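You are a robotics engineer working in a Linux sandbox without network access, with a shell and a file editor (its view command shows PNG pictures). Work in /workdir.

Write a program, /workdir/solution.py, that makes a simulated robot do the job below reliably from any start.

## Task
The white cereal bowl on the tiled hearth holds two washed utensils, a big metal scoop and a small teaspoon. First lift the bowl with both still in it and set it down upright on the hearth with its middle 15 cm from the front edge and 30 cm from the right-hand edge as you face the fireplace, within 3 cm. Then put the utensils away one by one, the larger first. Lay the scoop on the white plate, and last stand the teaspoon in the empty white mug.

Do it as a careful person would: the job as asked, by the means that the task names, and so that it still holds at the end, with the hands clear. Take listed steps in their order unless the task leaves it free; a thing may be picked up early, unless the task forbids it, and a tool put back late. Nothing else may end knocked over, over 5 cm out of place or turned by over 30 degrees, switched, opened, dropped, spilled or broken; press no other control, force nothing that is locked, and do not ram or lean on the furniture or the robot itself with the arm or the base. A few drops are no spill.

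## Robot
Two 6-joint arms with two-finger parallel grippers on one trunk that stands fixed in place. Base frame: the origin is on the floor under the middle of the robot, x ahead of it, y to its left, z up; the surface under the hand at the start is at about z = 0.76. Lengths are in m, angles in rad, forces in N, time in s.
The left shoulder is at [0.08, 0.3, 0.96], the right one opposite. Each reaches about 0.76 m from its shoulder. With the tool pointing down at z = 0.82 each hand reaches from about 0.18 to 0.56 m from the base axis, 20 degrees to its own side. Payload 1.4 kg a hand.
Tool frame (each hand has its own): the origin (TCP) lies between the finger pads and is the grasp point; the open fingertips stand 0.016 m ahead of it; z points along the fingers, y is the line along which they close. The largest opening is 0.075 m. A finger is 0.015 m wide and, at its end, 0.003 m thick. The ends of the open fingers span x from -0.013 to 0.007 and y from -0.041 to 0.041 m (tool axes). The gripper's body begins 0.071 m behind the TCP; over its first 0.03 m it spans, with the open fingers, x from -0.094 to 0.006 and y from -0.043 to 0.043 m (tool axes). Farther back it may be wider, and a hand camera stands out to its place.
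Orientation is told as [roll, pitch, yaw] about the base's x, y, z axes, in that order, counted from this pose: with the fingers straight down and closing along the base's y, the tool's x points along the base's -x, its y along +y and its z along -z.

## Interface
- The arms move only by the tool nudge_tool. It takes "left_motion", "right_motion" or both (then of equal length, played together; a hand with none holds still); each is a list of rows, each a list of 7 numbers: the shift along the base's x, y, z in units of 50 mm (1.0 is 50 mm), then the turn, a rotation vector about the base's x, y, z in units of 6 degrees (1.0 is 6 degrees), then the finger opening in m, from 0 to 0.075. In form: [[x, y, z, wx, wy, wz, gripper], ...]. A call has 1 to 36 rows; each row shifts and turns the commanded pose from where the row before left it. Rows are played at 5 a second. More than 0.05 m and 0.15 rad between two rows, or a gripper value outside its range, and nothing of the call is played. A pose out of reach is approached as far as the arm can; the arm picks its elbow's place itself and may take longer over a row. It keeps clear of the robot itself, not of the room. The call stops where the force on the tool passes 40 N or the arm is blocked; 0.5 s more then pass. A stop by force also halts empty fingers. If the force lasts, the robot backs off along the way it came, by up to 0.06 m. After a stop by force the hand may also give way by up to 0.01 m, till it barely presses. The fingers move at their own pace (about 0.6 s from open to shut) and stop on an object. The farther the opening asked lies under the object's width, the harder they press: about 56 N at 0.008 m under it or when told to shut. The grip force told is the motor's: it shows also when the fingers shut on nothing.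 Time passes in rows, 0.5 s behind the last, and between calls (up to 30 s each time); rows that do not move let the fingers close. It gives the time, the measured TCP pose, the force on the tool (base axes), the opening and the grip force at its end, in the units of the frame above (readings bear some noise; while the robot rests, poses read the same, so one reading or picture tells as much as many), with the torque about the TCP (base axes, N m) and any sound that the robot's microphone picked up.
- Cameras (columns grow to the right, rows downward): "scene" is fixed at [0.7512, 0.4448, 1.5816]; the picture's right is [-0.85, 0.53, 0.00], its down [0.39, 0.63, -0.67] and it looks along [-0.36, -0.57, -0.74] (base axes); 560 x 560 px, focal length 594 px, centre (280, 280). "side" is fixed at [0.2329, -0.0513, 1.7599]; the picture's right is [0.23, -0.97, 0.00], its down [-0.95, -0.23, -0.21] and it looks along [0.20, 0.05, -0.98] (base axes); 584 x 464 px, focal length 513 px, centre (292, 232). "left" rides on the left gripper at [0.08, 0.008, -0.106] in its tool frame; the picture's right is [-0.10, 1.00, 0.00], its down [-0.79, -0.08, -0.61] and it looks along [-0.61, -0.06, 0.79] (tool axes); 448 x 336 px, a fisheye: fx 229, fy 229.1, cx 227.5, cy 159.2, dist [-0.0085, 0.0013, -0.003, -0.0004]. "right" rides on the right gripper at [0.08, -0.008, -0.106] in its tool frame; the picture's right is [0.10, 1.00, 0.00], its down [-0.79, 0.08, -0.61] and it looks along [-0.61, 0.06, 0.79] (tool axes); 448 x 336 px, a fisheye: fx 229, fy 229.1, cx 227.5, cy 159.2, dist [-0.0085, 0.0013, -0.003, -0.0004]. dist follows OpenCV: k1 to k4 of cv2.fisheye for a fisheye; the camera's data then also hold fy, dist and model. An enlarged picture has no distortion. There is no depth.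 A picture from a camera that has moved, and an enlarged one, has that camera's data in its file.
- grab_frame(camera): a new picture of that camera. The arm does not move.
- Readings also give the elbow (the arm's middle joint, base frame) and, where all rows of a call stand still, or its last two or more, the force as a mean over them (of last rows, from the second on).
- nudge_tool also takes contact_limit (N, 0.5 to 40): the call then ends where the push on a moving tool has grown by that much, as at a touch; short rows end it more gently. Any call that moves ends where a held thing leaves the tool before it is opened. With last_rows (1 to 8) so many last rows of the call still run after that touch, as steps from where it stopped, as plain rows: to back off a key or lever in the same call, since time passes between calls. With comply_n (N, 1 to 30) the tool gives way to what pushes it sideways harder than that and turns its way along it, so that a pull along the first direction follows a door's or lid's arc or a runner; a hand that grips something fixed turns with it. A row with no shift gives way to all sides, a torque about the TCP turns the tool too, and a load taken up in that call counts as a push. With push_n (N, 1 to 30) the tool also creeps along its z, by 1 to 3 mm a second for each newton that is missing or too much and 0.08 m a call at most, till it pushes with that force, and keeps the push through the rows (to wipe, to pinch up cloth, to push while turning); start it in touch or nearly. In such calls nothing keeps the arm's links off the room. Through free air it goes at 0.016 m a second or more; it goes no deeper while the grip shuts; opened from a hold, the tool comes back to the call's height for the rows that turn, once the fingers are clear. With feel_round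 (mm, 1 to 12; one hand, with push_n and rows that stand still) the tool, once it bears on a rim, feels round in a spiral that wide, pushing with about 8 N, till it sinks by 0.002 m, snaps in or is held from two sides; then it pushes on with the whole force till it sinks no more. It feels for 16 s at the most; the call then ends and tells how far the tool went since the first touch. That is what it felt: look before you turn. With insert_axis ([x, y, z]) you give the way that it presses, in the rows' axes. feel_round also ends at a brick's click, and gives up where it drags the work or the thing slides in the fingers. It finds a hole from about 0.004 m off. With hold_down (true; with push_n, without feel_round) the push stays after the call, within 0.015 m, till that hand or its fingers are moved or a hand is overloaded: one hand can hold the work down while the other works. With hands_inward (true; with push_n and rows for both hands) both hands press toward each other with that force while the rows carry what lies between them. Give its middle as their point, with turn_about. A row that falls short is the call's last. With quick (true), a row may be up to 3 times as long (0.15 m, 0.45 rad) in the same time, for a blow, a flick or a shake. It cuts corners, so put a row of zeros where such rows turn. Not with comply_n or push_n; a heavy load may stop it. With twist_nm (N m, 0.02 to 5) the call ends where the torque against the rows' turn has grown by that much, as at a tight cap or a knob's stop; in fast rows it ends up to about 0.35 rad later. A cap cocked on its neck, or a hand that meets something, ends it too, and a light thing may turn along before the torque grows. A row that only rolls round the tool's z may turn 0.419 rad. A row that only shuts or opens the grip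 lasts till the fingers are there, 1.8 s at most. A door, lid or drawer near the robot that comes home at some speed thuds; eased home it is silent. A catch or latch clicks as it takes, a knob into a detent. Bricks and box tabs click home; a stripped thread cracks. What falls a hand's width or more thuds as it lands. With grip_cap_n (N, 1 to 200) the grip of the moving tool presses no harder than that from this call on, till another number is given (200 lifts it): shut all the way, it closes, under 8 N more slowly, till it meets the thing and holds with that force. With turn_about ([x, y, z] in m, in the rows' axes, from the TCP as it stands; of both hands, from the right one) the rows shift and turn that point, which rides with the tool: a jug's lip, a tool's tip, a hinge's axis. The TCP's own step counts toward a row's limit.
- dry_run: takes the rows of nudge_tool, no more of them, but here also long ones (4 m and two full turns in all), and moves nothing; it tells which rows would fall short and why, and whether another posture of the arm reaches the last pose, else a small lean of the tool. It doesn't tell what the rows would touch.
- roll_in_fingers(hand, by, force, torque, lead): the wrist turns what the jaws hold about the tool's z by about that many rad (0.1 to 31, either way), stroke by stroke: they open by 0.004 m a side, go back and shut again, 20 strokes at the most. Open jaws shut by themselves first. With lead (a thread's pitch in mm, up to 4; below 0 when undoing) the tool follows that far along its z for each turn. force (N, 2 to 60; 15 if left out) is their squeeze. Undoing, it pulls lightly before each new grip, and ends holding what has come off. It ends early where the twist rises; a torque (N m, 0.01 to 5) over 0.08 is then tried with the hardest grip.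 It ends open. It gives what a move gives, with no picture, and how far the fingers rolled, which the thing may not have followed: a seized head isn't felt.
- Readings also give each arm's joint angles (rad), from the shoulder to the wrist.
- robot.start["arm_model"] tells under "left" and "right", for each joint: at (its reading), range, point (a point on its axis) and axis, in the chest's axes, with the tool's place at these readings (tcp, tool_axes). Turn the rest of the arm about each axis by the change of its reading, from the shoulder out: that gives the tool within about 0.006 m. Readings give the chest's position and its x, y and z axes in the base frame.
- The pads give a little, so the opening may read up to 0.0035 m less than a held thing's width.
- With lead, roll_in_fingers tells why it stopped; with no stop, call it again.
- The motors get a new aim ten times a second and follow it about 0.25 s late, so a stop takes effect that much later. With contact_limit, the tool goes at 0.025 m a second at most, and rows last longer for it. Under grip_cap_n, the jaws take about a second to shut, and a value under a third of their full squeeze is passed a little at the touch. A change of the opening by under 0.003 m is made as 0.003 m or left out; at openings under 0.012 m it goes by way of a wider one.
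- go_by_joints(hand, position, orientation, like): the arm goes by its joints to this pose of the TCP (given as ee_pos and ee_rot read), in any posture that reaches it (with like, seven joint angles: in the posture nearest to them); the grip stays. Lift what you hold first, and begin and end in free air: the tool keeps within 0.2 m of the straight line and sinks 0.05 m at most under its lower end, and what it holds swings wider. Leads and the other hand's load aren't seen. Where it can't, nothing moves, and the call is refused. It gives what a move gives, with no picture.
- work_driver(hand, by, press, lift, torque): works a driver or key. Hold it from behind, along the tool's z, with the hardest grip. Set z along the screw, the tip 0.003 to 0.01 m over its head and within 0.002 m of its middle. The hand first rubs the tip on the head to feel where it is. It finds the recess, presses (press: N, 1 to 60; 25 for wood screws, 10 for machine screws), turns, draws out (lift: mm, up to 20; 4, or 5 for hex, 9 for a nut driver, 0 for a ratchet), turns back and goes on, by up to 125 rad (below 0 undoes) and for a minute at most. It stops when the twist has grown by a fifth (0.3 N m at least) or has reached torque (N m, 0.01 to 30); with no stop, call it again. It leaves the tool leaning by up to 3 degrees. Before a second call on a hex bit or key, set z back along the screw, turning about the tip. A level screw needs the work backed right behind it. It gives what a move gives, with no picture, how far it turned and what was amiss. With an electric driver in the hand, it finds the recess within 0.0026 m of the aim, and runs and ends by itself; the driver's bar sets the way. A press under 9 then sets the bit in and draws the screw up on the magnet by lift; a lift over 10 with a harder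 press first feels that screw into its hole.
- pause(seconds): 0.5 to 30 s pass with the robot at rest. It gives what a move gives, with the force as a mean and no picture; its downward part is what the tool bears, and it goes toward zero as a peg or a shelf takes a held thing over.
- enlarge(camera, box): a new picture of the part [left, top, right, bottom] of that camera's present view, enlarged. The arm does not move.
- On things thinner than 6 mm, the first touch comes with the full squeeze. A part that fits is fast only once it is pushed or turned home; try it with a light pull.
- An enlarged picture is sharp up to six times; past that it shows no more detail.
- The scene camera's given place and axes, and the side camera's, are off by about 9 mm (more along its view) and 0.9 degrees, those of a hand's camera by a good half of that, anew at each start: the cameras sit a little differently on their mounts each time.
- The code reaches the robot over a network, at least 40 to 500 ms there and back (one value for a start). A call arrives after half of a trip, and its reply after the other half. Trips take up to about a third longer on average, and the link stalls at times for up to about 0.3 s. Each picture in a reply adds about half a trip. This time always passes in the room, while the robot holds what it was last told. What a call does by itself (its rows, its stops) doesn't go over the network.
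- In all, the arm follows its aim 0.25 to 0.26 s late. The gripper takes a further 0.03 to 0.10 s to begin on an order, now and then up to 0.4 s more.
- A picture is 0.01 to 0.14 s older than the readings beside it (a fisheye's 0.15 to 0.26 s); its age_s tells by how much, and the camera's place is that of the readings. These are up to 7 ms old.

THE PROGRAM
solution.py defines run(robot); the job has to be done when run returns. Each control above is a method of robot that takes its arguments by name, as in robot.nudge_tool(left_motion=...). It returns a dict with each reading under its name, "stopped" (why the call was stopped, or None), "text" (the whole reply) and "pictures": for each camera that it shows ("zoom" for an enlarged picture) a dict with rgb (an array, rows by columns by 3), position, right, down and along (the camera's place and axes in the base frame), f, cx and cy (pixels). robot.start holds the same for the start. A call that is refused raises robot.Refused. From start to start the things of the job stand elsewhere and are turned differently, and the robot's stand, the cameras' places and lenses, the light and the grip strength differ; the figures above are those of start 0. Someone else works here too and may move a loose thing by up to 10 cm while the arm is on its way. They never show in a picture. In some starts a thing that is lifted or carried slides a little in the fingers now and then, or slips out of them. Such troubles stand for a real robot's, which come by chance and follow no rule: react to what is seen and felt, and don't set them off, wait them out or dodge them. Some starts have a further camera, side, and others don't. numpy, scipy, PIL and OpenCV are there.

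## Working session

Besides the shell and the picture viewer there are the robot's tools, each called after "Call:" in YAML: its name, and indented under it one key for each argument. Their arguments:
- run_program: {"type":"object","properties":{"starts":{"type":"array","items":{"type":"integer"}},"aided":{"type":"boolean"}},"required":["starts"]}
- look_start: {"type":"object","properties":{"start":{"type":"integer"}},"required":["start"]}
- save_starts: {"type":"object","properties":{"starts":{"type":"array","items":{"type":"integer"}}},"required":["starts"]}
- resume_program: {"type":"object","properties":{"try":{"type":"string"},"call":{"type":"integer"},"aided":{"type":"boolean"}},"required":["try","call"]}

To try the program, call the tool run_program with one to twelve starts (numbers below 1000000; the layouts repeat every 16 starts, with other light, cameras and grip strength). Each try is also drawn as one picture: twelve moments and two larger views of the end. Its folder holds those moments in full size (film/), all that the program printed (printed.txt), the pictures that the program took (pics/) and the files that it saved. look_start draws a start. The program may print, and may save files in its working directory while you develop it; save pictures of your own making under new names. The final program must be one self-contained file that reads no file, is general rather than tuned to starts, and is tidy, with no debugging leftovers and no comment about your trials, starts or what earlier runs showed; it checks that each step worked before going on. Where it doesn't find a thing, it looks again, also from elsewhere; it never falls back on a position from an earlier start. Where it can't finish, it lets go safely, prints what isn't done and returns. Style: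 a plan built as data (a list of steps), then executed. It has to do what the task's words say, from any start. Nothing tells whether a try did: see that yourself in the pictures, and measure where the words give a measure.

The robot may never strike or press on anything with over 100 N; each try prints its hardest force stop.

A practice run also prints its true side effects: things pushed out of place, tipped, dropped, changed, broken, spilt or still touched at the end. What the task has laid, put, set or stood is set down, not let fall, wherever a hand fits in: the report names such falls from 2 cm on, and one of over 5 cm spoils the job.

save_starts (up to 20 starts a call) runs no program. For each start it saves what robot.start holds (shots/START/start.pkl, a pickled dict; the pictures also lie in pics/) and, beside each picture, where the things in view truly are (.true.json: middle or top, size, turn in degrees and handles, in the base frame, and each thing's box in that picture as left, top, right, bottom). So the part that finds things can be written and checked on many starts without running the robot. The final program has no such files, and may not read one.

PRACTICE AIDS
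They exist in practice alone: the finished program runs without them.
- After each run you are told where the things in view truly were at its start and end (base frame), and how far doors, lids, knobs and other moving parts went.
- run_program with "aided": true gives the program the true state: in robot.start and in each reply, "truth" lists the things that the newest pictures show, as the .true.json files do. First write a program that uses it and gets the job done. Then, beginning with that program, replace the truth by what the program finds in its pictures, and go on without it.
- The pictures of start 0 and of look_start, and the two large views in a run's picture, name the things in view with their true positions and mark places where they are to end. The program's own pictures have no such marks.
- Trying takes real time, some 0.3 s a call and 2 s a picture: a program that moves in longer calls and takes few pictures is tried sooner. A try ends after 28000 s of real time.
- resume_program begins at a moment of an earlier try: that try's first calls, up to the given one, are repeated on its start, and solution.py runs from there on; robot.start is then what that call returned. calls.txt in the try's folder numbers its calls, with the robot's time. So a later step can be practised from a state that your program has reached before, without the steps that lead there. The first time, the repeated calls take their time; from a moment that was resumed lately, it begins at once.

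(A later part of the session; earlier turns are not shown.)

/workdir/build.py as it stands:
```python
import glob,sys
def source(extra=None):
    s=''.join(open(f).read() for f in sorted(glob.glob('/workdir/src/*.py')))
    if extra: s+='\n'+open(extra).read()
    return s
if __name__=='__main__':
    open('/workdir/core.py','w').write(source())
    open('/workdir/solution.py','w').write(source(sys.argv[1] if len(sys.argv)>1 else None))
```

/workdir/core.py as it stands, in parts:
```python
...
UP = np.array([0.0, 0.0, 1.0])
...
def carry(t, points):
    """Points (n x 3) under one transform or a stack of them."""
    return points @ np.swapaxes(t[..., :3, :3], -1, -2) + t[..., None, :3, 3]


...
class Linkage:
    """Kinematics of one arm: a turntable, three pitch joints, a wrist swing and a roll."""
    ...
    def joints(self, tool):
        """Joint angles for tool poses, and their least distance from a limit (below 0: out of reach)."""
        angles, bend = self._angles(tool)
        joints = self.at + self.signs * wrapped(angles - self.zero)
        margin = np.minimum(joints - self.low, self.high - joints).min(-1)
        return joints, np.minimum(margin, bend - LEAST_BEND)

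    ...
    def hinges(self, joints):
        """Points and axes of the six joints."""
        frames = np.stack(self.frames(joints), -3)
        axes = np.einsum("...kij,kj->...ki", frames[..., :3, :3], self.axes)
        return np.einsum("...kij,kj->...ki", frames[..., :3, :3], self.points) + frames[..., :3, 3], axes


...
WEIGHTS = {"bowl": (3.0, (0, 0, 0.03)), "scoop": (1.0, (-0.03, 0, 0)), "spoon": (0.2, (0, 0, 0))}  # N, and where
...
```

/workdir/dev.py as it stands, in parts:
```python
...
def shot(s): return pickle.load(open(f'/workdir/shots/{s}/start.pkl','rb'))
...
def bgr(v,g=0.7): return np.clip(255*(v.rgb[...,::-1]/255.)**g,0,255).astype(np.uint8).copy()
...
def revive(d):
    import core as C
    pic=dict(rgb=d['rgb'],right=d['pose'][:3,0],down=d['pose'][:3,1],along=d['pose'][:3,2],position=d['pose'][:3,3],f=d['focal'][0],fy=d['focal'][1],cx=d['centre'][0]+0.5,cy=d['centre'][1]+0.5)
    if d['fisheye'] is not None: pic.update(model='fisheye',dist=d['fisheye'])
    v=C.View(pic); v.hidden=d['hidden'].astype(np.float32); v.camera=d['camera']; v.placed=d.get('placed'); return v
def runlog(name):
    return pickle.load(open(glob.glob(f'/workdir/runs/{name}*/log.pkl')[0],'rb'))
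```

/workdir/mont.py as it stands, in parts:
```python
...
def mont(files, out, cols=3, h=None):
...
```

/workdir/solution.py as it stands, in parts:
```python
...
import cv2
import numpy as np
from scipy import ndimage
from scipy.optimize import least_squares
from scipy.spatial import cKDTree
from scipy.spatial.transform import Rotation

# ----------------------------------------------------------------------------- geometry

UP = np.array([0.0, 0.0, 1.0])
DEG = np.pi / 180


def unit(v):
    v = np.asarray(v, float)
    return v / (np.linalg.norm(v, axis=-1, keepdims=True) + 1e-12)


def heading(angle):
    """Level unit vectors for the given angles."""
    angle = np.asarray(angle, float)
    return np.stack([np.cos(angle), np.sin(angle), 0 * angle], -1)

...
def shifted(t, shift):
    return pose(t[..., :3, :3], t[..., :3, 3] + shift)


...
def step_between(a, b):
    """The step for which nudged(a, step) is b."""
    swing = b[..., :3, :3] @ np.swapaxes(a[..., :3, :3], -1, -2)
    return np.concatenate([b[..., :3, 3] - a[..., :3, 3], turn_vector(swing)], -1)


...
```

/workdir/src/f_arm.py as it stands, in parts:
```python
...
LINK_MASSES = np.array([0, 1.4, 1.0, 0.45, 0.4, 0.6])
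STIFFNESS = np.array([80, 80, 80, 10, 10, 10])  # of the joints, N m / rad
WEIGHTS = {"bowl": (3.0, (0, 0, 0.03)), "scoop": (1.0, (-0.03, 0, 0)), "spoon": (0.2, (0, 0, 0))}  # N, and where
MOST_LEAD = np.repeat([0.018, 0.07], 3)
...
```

```bash
cd /workdir && for s in 22 18; do echo "== $s"; grep -v "placed True\|fingers\|\] start" runs/010_start$s/log.txt | sed -E 's/ +/ /g; s/\[ /[/g' | cut -c1-170 | tail -$([ $s = 22 ] && echo 12 || echo 12) | head -6; done; grep -h "width\|lift miss" runs/010_start{19,20,24,25,26}/log.txt | sed -E 's/ +/ /g; s/\[ /[/g; s/(\.[0-9])[0-9]{2} /\1 /g' | cut -c1-130; python3 -c "
from dev import *; from core import *; import mont
ims=[]
for r,tags in(('010_start17',('lifted bowl','lost')),('010_start22',('lifted bowl',)),('010_start18',('lifted spoon',))):
  L={e['tag']:e for e in runlog(r)}
  for t in tags:
    vs=[revive(d) for d in L[t]['views']]
    ims+=[bgr(v) for v in (vs if len(vs)==3 else vs[::2])]
mont.mont(ims,'v/m.png',6,300)
"
```

```text
== 22
[20 t=33] WAY bowl right 1.33 [0.478 0.641 -0.6 ] [-0.065 0.02 0.054] [0.386 1.189 0.879 0.223 1.144 -0.813]
[24 t=42] before bowl [0.73 -0.032 0.794] -90.0 0 [0.754 -0.035 0.841] -78.0 21 [0.73 -0.033 0.824] -90.0 0
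[28 t=53] miss [-0.738 -0.554 -1.122 -0.954 2.565 -3.871]
[29 t=56] width 0.0123 pulled [-2.015 1.797 -2.705 4.982 12.603 -3.504] [0.732 -0.034 0.794] -91.0 1
[30 t=61] STOP stopped in row 18 (right hand): the arm was blocked; the commanded pose is now the measured one
[30 t=61] lift miss [8.953 4.284 29.578 21.565 -74.161 7.595] 0.0114 [0.723 -0.036 0.796] -89.0 3
== 18
[77 t=124] MOVED scoop [0.02 0.009 0. ]
[77 t=124] WAY spoon right 1.63 [0.132 -0.113 -0.985] [-0.053 0. 0. ] [0.505 0.382 2.156 0.542 1.734 -1.935]
[81 t=131] before spoon [0.451 -0.245 0.794] -47.0 0 [0.469 0.249 0.788] -41.0 6 [0.428 -0.231 0.807] -40.0 34
[85 t=139] miss [1.562 0.593 0.62 3.282 -5.507 -1.375]
[86 t=148] width 0.0047 pulled [-0.207 -0.685 -0.886 2.04 3.712 0.729] [0.43 -0.231 0.806] -42.0 34
[87 t=151] STOP stopped in row 10 (right hand): the held thing left the tool; the commanded pose is now the measured one
[29 t=45] width 0.0108 pulled [0.5 -2.3 -1.4 -6.4 -2.1 9.459] [0.73 0.3 0.795] -45.0 2
[30 t=49] lift miss [0.4 -0.2 11.2 6.4 -22.2 -3.246] 0.0108 [0.7 0.3 0.808] -45.0 1
[56 t=94] width 0.0125 pulled [-3.4 -0.3 -1.4 -2.8 11.9 4.074] [0.6 -0.0 0.795] -77.0 2
[57 t=97] lift miss [2.9 1.4 16.0 9.0 -31.2 3.712] 0.0125 [0.62 -0.0 0.805] -77.0 0
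[83 t=135] width 0.0115 pulled [-3.3 -1.2 -4.86 -3.6 19.7 -5.058] [0.6 -0.0 0.796] -82.0 3
[84 t=139] lift miss [3.2 1.2 16.2 9.4 -31.6 1.181] 0.0115 [0.6 -0.0 0.805] -82.0 1
[31 t=50] width 0.0103 pulled [-3.9 3.3 -3.69 16.2 21.5 0.999] [0.7 0.13 0.797] -93.0 5
[32 t=54] lift miss [3.4 -0.5 17.9 -10.3 -31.9 0.068] 0.0103 [0.6 0.1 0.804] -93.0 3
[58 t=102] width 0.0205 pulled [-0.4 0.6 -2.4 4.7 5.1 0.586] [0.4 -0.23 0.842] -139.0 20
[59 t=105] lift miss [0.5 -1.3 15.8 -21.0 -11.9 0.12 ] 0.0205 [0.4 -0.2 0.875] -139.0 22
[87 t=148] width 0.0078 pulled [0.1 -0.4 -2. -2.8 5.34 6.96 ] [0.4 -0.2 0.825] -156.0 2
[88 t=151] lift miss [3.0 1.3 10.11 8.2 -17.1 -2.04 ] 0.0027 [0.4 -0.2 0.863] -163.0 72
[28 t=51] width 0.0106 pulled [-5.1 -0.4 -5.5 1.4 34.8 4.625] [0.7 0.0 0.798] -90.0 8
[29 t=55] lift miss [1.8 -1.4 20.9 -11.12 -30.6 -0.295] 0.0106 [0.7 0.0 0.803] -90.0 7
[54 t=99] width 0.0208 pulled [-0.1 0.39 -1.6 1.1 1.5 -0.011] [0.4 -0.1 0.841] -58.0 20
[55 t=102] lift miss [2.2 -0.2 8.4 -3.3 -15.5 0.185] 0.0205 [0.4 -0.1 0.879] -60.0 17
[87 t=154] width 0.0 pulled [-0.1 -1.7 -1.43 -6.1 3.0 -0.835] [0.4 -0.1 0.829] -69.0 90
[88 t=158] lift miss [2.6 1.8 6.3 12.3 -14.9 -0.718] 0.0 [0.4 -0.19 0.872] -69.0 89
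[31 t=54] width 0.0112 pulled [-1.8 0.8 -2.74 0.0 11.2 -0.342] [0.7 -0.0 0.8 ] -99.0 11
[32 t=59] lift miss [3.5 0.1 24.8 12.8 -48.6 -1.031] 0.0112 [0.71 -0.08 0.799] -98.0 7
[57 t=102] width 0.0208 pulled [-0.02 0.1 -1.2 -1.6 -1.0 -0.137] [0.4 -0.3 0.84 ] -68.0 14
[58 t=105] lift miss [2.6 -1.3 6.9 -8.0 -18.2 1.384] 0.0208 [0.43 -0.3 0.884] -68.0 16
[87 t=148] width 0.0078 pulled [-0.0 -0.7 -1.76 -1.1 8.0 4.729] [0.3 -0.3 0.825] -86.0 8
[88 t=151] lift miss [2.8 -0.1 6.3 4.8 -17.6 -1.96 ] 0.0078 [0.3 -0.3 0.868] -86.0 9
[29 t=49] width 0.01 pulled [-2.5 -0.9 -2.3 -6.0 14.0 2.174] [0.6 0.4 0.796] -45.0 4
[30 t=53] lift miss [5.2 -0.2 16.3 5.8 -33.2 -2.668] 0.01 [0.6 0.4 0.804] -45.0 2
```

View /workdir/v/m.png

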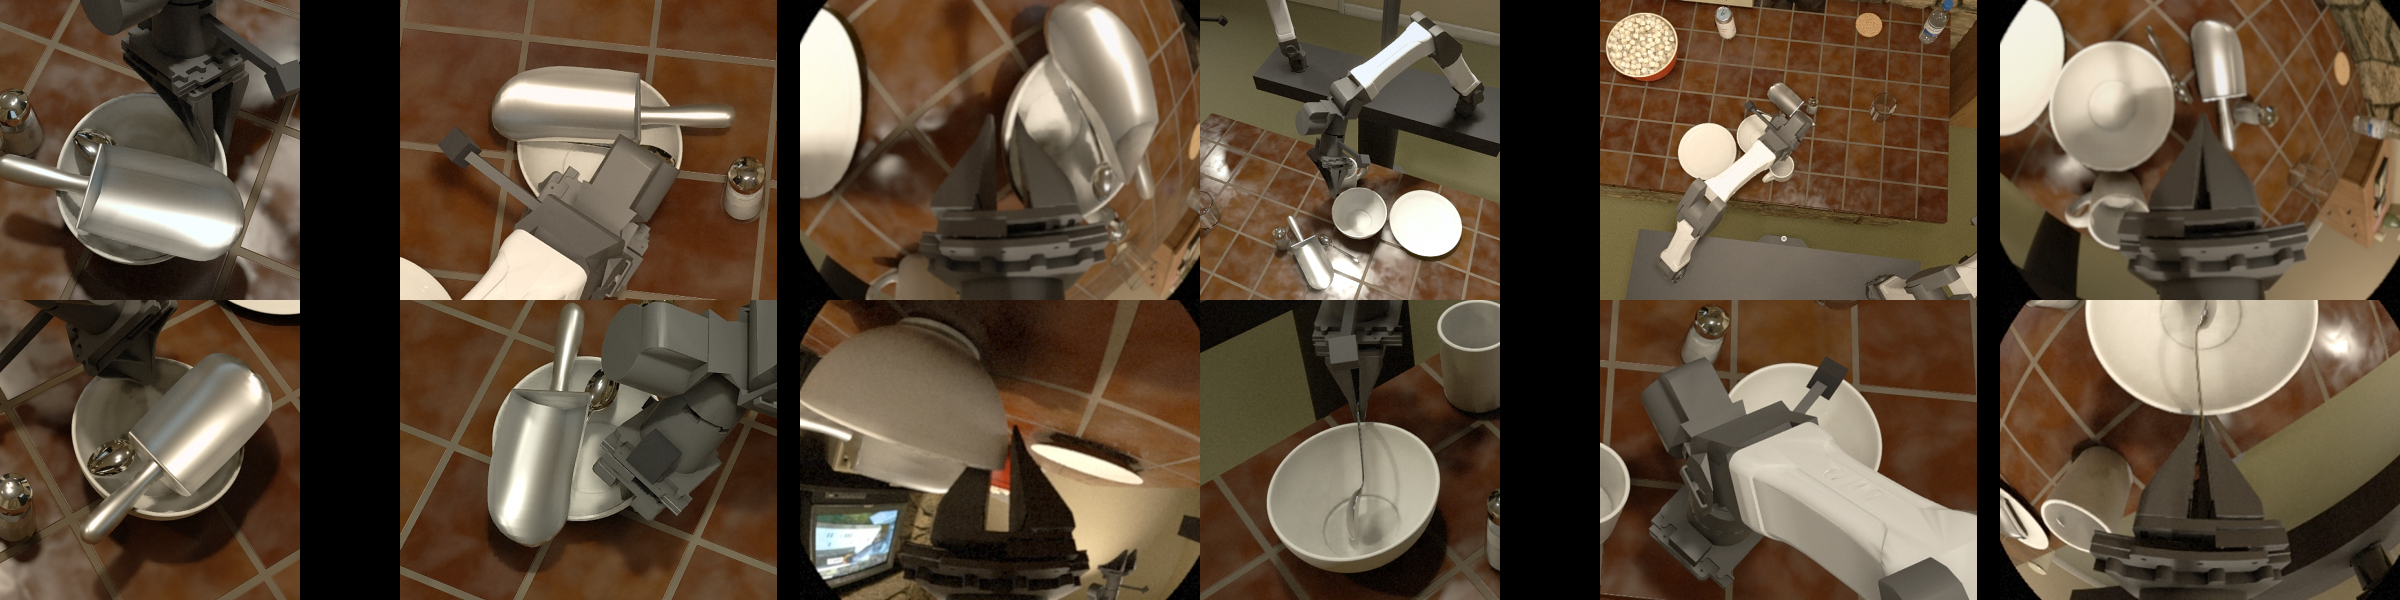

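```bash
cd /workdir && cat > t_stiff.py <<'EOF'
from dev import *; from core import *
np.set_printoptions(precision=3,suppress=True,linewidth=170)
rows=[]
for s in (19,20,24,25,26,22,17,18):
    d=shot(s); L={k:Linkage(d['arm_model'][k],np.array(d['chest position'])) for k in('left','right')}
    for e in runlog(f'010_start{s}'):
        if e['tag']!='play' or e['stop']: continue
        l=L[e['side']]; qa=l.joints(e['aims'])[0]; q=l.joints(e['read'])[0]; q0=l.joints(e['before'])[0]
        pts,ax=l.hinges(q); tau={}
        for n in WEIGHTS:
            tau[n]=np.sum(np.cross(carry(e['read']@e['load'][n],np.array([WEIGHTS[n][1]]))-pts,-UP)*ax,-1) if n in e['load'] else np.zeros(6)
        air=all(e['truth'][dict(bowl='cereal bowl',scoop='popcorn scoop',spoon='teaspoon')[n]]['centre'][2]>dict(bowl=0.803,scoop=0.80,spoon=0)[n] for n in e['load'])
        if e['load'] and not (air and e['bearing']): continue
        dirn=np.sign(qa[-1]-qa[max(0,len(qa)-6)]); big=np.abs(qa[-1]-qa[max(0,len(qa)-8)])>0.04
        rows.append((s,e['side'],q-qa[-1],dirn,big,tau,list(e['load']),q-q0))
for j in range(6):
    R=[r for r in rows if r[4][j] and not r[6]]; f=-np.array([r[2][j]*r[3][j] for r in R]); print('joint',j,'friction lag',f.mean().round(4),f.std().round(4),len(f),'bias',np.mean([r[2][j] for r in R]).round(4),end='  ')
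    for key in('bowl','scoop'):
        R=[r for r in rows if r[6][:1]==[key]]; t=np.array([r[5][key][j] for r in R]); y=np.array([r[2][j] for r in R]); dr=np.array([np.sign(r[7][j]) for r in R])
        c=np.linalg.lstsq(np.c_[t,dr],y,rcond=None)[0]; print(key,'W/k',c.round(4),'res',np.std(y-np.c_[t,dr]@c).round(4),end=' ')
    print()
e=[e for e in runlog('010_start17') if e['tag']=='play' and e['stop']][0]; print(e['aims'][:16:2,:3,3].T, e['read'][:3,3])
e=[e for e in runlog('010_start22') if e['tag']=='play' and e['stop']][0]; print(len(e['aims']),e['before'][:3,3],e['aims'][::3,:3,3].T, e['read'][:3,3],e['force'])
EOF
python3 t_stiff.py
```

```text
joint 0 friction lag 0.0041 0.0026 80 bias 0.0011  bowl W/k [ 0.    -0.001] res 0.0032 scoop W/k [ 0.    -0.001] res 0.0021 
joint 1 friction lag 0.0124 0.0053 111 bias -0.0003  bowl W/k [ 0.057 -0.008] res 0.0152 scoop W/k [ 0.008 -0.013] res 0.0076 
joint 2 friction lag 0.0063 0.0061 101 bias 0.0015  bowl W/k [ 0.049 -0.002] res 0.0061 scoop W/k [ 0.007 -0.005] res 0.0059 
joint 3 friction lag 0.0051 0.0055 121 bias 0.0005  bowl W/k [ 0.498 -0.005] res 0.0064 scoop W/k [ 0.085 -0.009] res 0.0148 
joint 4 friction lag 0.006 0.0032 76 bias 0.002  bowl W/k [ 0.51  -0.002] res 0.0048 scoop W/k [ 0.12  -0.002] res 0.0041 
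joint 5 friction lag 0.0066 0.0031 85 bias 0.001  bowl W/k [ 0.526 -0.003] res 0.0071 scoop W/k [ 0.079 -0.002] res 0.0076 
[[0.626 0.625 0.615 0.597 0.579 0.558 0.538 0.519]
 [0.12  0.121 0.115 0.1   0.085 0.067 0.047 0.027]
 [0.886 0.903 0.925 0.939 0.953 0.954 0.954 0.954]] [0.541 0.052 0.946]
18 [0.643 0.003 0.83 ] [[0.646 0.649 0.653 0.658 0.662 0.666]
 [0.003 0.004 0.006 0.008 0.01  0.012]
 [0.829 0.842 0.858 0.875 0.892 0.907]] [ 0.634 -0.002  0.83 ] [0.0, 0.1, -0.4]
```

```bash
cd /workdir && sed -i 's/"bowl": (3.0, (0, 0, 0.03)), "scoop": (1.0,/"bowl": (4.0, (0, 0, 0.03)), "scoop": (0.9,/; s/np.array(\[80, 80, 80, 10, 10, 10\])/np.array([90, 90, 90, 10, 10, 10])/' src/f_arm.py && python3 build.py && python3 - <<'EOF'
from dev import *; from core import *
np.set_printoptions(precision=3,suppress=True,linewidth=170)
P=[e for e in runlog('010_start17') if e['tag']=='play']; i=[k for k,e in enumerate(P) if e['stop']][0]
A=np.concatenate([P[i-1]['aims'][-1:],P[i]['aims']]); rows17=(step_between(A[:-1],A[1:])/np.repeat([0.05,6*DEG],3)).round(4).tolist()
P=[e for e in runlog('010_start22') if e['tag']=='play']; i=[k for k,e in enumerate(P) if e['stop']][0]
A=P[i-1]['aims'][-1]; B=P[i]['aims'][-1]; sag=step_between(A,shifted(B,-0.03*UP))*5.1/4.2; print(sag)
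open('solution.py','w').write('''
import numpy as np
def show(r,s):
    T={t['name']:t for t in r.get('truth',[])}; b=T.get('cereal bowl')
    print(r['time'],r[s+'_ee_pos'],r[s+'_ee_rot'],r[s+'_width'],r[s+'_gripper_force'],b and (b['centre'],b['tilt'],b['yaw']),r['stopped'] and r['stopped'][:60]); return r
def run(robot):
    if robot.start['left_width']<0.03:
        rows=[w+[0] for w in %r]
        show(robot.start,'left')
        for k in range(0,min(len(rows),24),2):
            r=show(robot.nudge_tool(left_motion=rows[k:k+2]),'left')
            if r['stopped']: break
    else:
        sag=np.array(%r); show(robot.start,'right')
        for j in range(2):
            r=show(robot.nudge_tool(right_motion=[list(sag/4)+[0]]*4),'right')
            for k in range(5):
                if r['stopped']: break
                r=show(robot.nudge_tool(right_motion=[[-0.03,-0.02,0.1,0,0,0,0]]*2),'right')
            if not r['stopped']: break
'''%(rows17,(sag/np.repeat([0.05,6*DEG],3)).round(4).tolist()))
EOF
```

```text
[ 0.027  0.011  0.065  0.063 -0.191  0.024]
```

Call:
resume_program:
  try: "runs/010_start17"
  call: 35
  aided: true

```text
start 17: the program ran to its end; ended at 72 s after 5 calls; force stops 0; side effects: snack bowl was dropped, not set down; cereal bowl was let fall 5 cm into its place; picture: runs/011_start17/film.png
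truly, at the start (base frame, m): cereal bowl middle [0.66, 0.088, 0.794], turned -90.0 degrees; hearth front strip top [0.445, 0.4, 0.76], turned -90.0 degrees; popcorn scoop middle [0.683, 0.085, 0.841], turned -79.0 degrees; side plate middle [0.448, 0.282, 0.77], turned 81.0 degrees; teaspoon middle [0.66, 0.087, 0.824], turned -90.0 degrees; mug middle [0.399, 0.035, 0.807], turned 134.0 degrees; tumbler middle [0.66, -0.3, 0.806], turned -90.0 degrees; salt shaker middle [0.64, -0.052, 0.804], turned -90.0 degrees; popcorn bowl middle [0.765, 0.537, 0.825], turned -90.0 degrees
truly, at the end (base frame, m): cereal bowl middle [0.517, 0.126, 0.796], turned -90.0 degrees; hearth front strip top [0.445, 0.4, 0.76], turned -90.0 degrees; popcorn scoop middle [0.625, 0.012, 0.781], turned -124.0 degrees; side plate middle [0.448, 0.282, 0.77], turned 81.0 degrees; teaspoon middle [0.61, 0.076, 0.767], turned -107.0 degrees; mug middle [0.399, 0.035, 0.807], turned 134.0 degrees; salt shaker middle [0.64, -0.057, 0.804], turned -92.0 degrees; orange can ring pull middle [0.914, 0.281, 0.888], turned to -0.0 degrees (shut 0.0, open 100.0); tumbler middle [0.66, -0.3, 0.806], turned -90.0 degrees; orange drink can middle [0.911, 0.282, 0.825], turned -108.0 degrees
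truly, parts that move: orange can ring pull turns from 0 (shut) to 100 (open) degrees: -0 at the start, -0 to -0 on the way, -0 at the end
64.6 [0.601, 0.1289, 0.8316] [0.37, 0.318, -1.974] 0.0151 54.2 ([0.653, 0.084, 0.801], 2, -99.0) None
65.9 [0.6017, 0.1289, 0.8405] [0.373, 0.318, -1.974] 0.0151 54.6 ([0.653, 0.083, 0.81], 2, -99.0) None
67.1 [0.6015, 0.1275, 0.8665] [0.38, 0.318, -1.972] 0.0151 54.3 ([0.654, 0.083, 0.836], 2, -99.0) None
68.2 [0.5887, 0.1129, 0.8894] [0.393, 0.318, -2.005] 0.0151 53.5 ([0.64, 0.066, 0.86], 1, -101.0) None
69.4 [0.5717, 0.0983, 0.9015] [0.389, 0.317, -2.046] 0.0151 53.8 ([0.62, 0.05, 0.872], 1, -104.0) None
71.5 [0.5639, 0.0753, 0.9407] [0.494, 0.323, -2.044] 0.0 42.5 ([0.517, 0.121, 0.797], 6, -90.0) stopped in row 2 (left hand): the held thing left the tool;
```

Call:
resume_program:
  try: "runs/010_start22"
  call: 29
  aided: true

```text
start 22: the program ran to its end; ended at 64 s after 6 calls; force stops 0; side effects: snack bowl is still touched; picture: runs/012_start22/film.png
truly, at the start (base frame, m): cereal bowl middle [0.71, -0.03, 0.794], turned -90.0 degrees; hearth front strip top [0.495, 0.35, 0.76], turned -90.0 degrees; popcorn scoop middle [0.734, -0.033, 0.841], turned -78.0 degrees; side plate middle [0.556, 0.211, 0.77], turned 151.0 degrees; teaspoon middle [0.71, -0.031, 0.824], turned -90.0 degrees; mug middle [0.451, -0.147, 0.807], turned 177.0 degrees; tumbler middle [0.71, -0.35, 0.806], turned -90.0 degrees; salt shaker middle [0.69, -0.17, 0.804], turned -90.0 degrees
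truly, at the end (base frame, m): cereal bowl middle [0.705, -0.035, 0.839], turned -91.0 degrees; hearth front strip top [0.495, 0.35, 0.76], turned -90.0 degrees; popcorn scoop middle [0.727, -0.039, 0.887], turned -79.0 degrees; side plate middle [0.556, 0.211, 0.77], turned 151.0 degrees; teaspoon middle [0.704, -0.036, 0.869], turned -91.0 degrees; mug middle [0.451, -0.147, 0.807], turned 177.0 degrees; salt shaker middle [0.69, -0.17, 0.804], turned -90.0 degrees; tumbler middle [0.71, -0.35, 0.806], turned -90.0 degrees
55.8 [0.6427, 0.0028, 0.8303] [-0.628, -0.839, 1.693] 0.0123 33.0 ([0.712, -0.032, 0.794], 1, -91.0) None
57.4 [0.6449, 0.0032, 0.835] [-0.651, -0.839, 1.71] 0.0123 32.6 ([0.713, -0.031, 0.796], 1, -91.0) None
58.6 [0.6454, 0.0028, 0.8363] [-0.651, -0.839, 1.71] 0.0123 33.3 ([0.713, -0.031, 0.796], 1, -91.0) None
59.9 [0.644, 0.0013, 0.848] [-0.661, -0.841, 1.717] 0.0123 33.3 ([0.712, -0.032, 0.808], 1, -91.0) None
61.1 [0.6412, -0.0005, 0.8586] [-0.663, -0.841, 1.718] 0.0123 32.9 ([0.709, -0.033, 0.818], 1, -91.0) None
62.3 [0.6394, -0.0022, 0.868] [-0.661, -0.841, 1.716] 0.0123 32.9 ([0.707, -0.034, 0.828], 1, -91.0) None
63.6 [0.6377, -0.0028, 0.8794] [-0.665, -0.843, 1.719] 0.0123 32.9 ([0.705, -0.035, 0.839], 2, -91.0) None
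```

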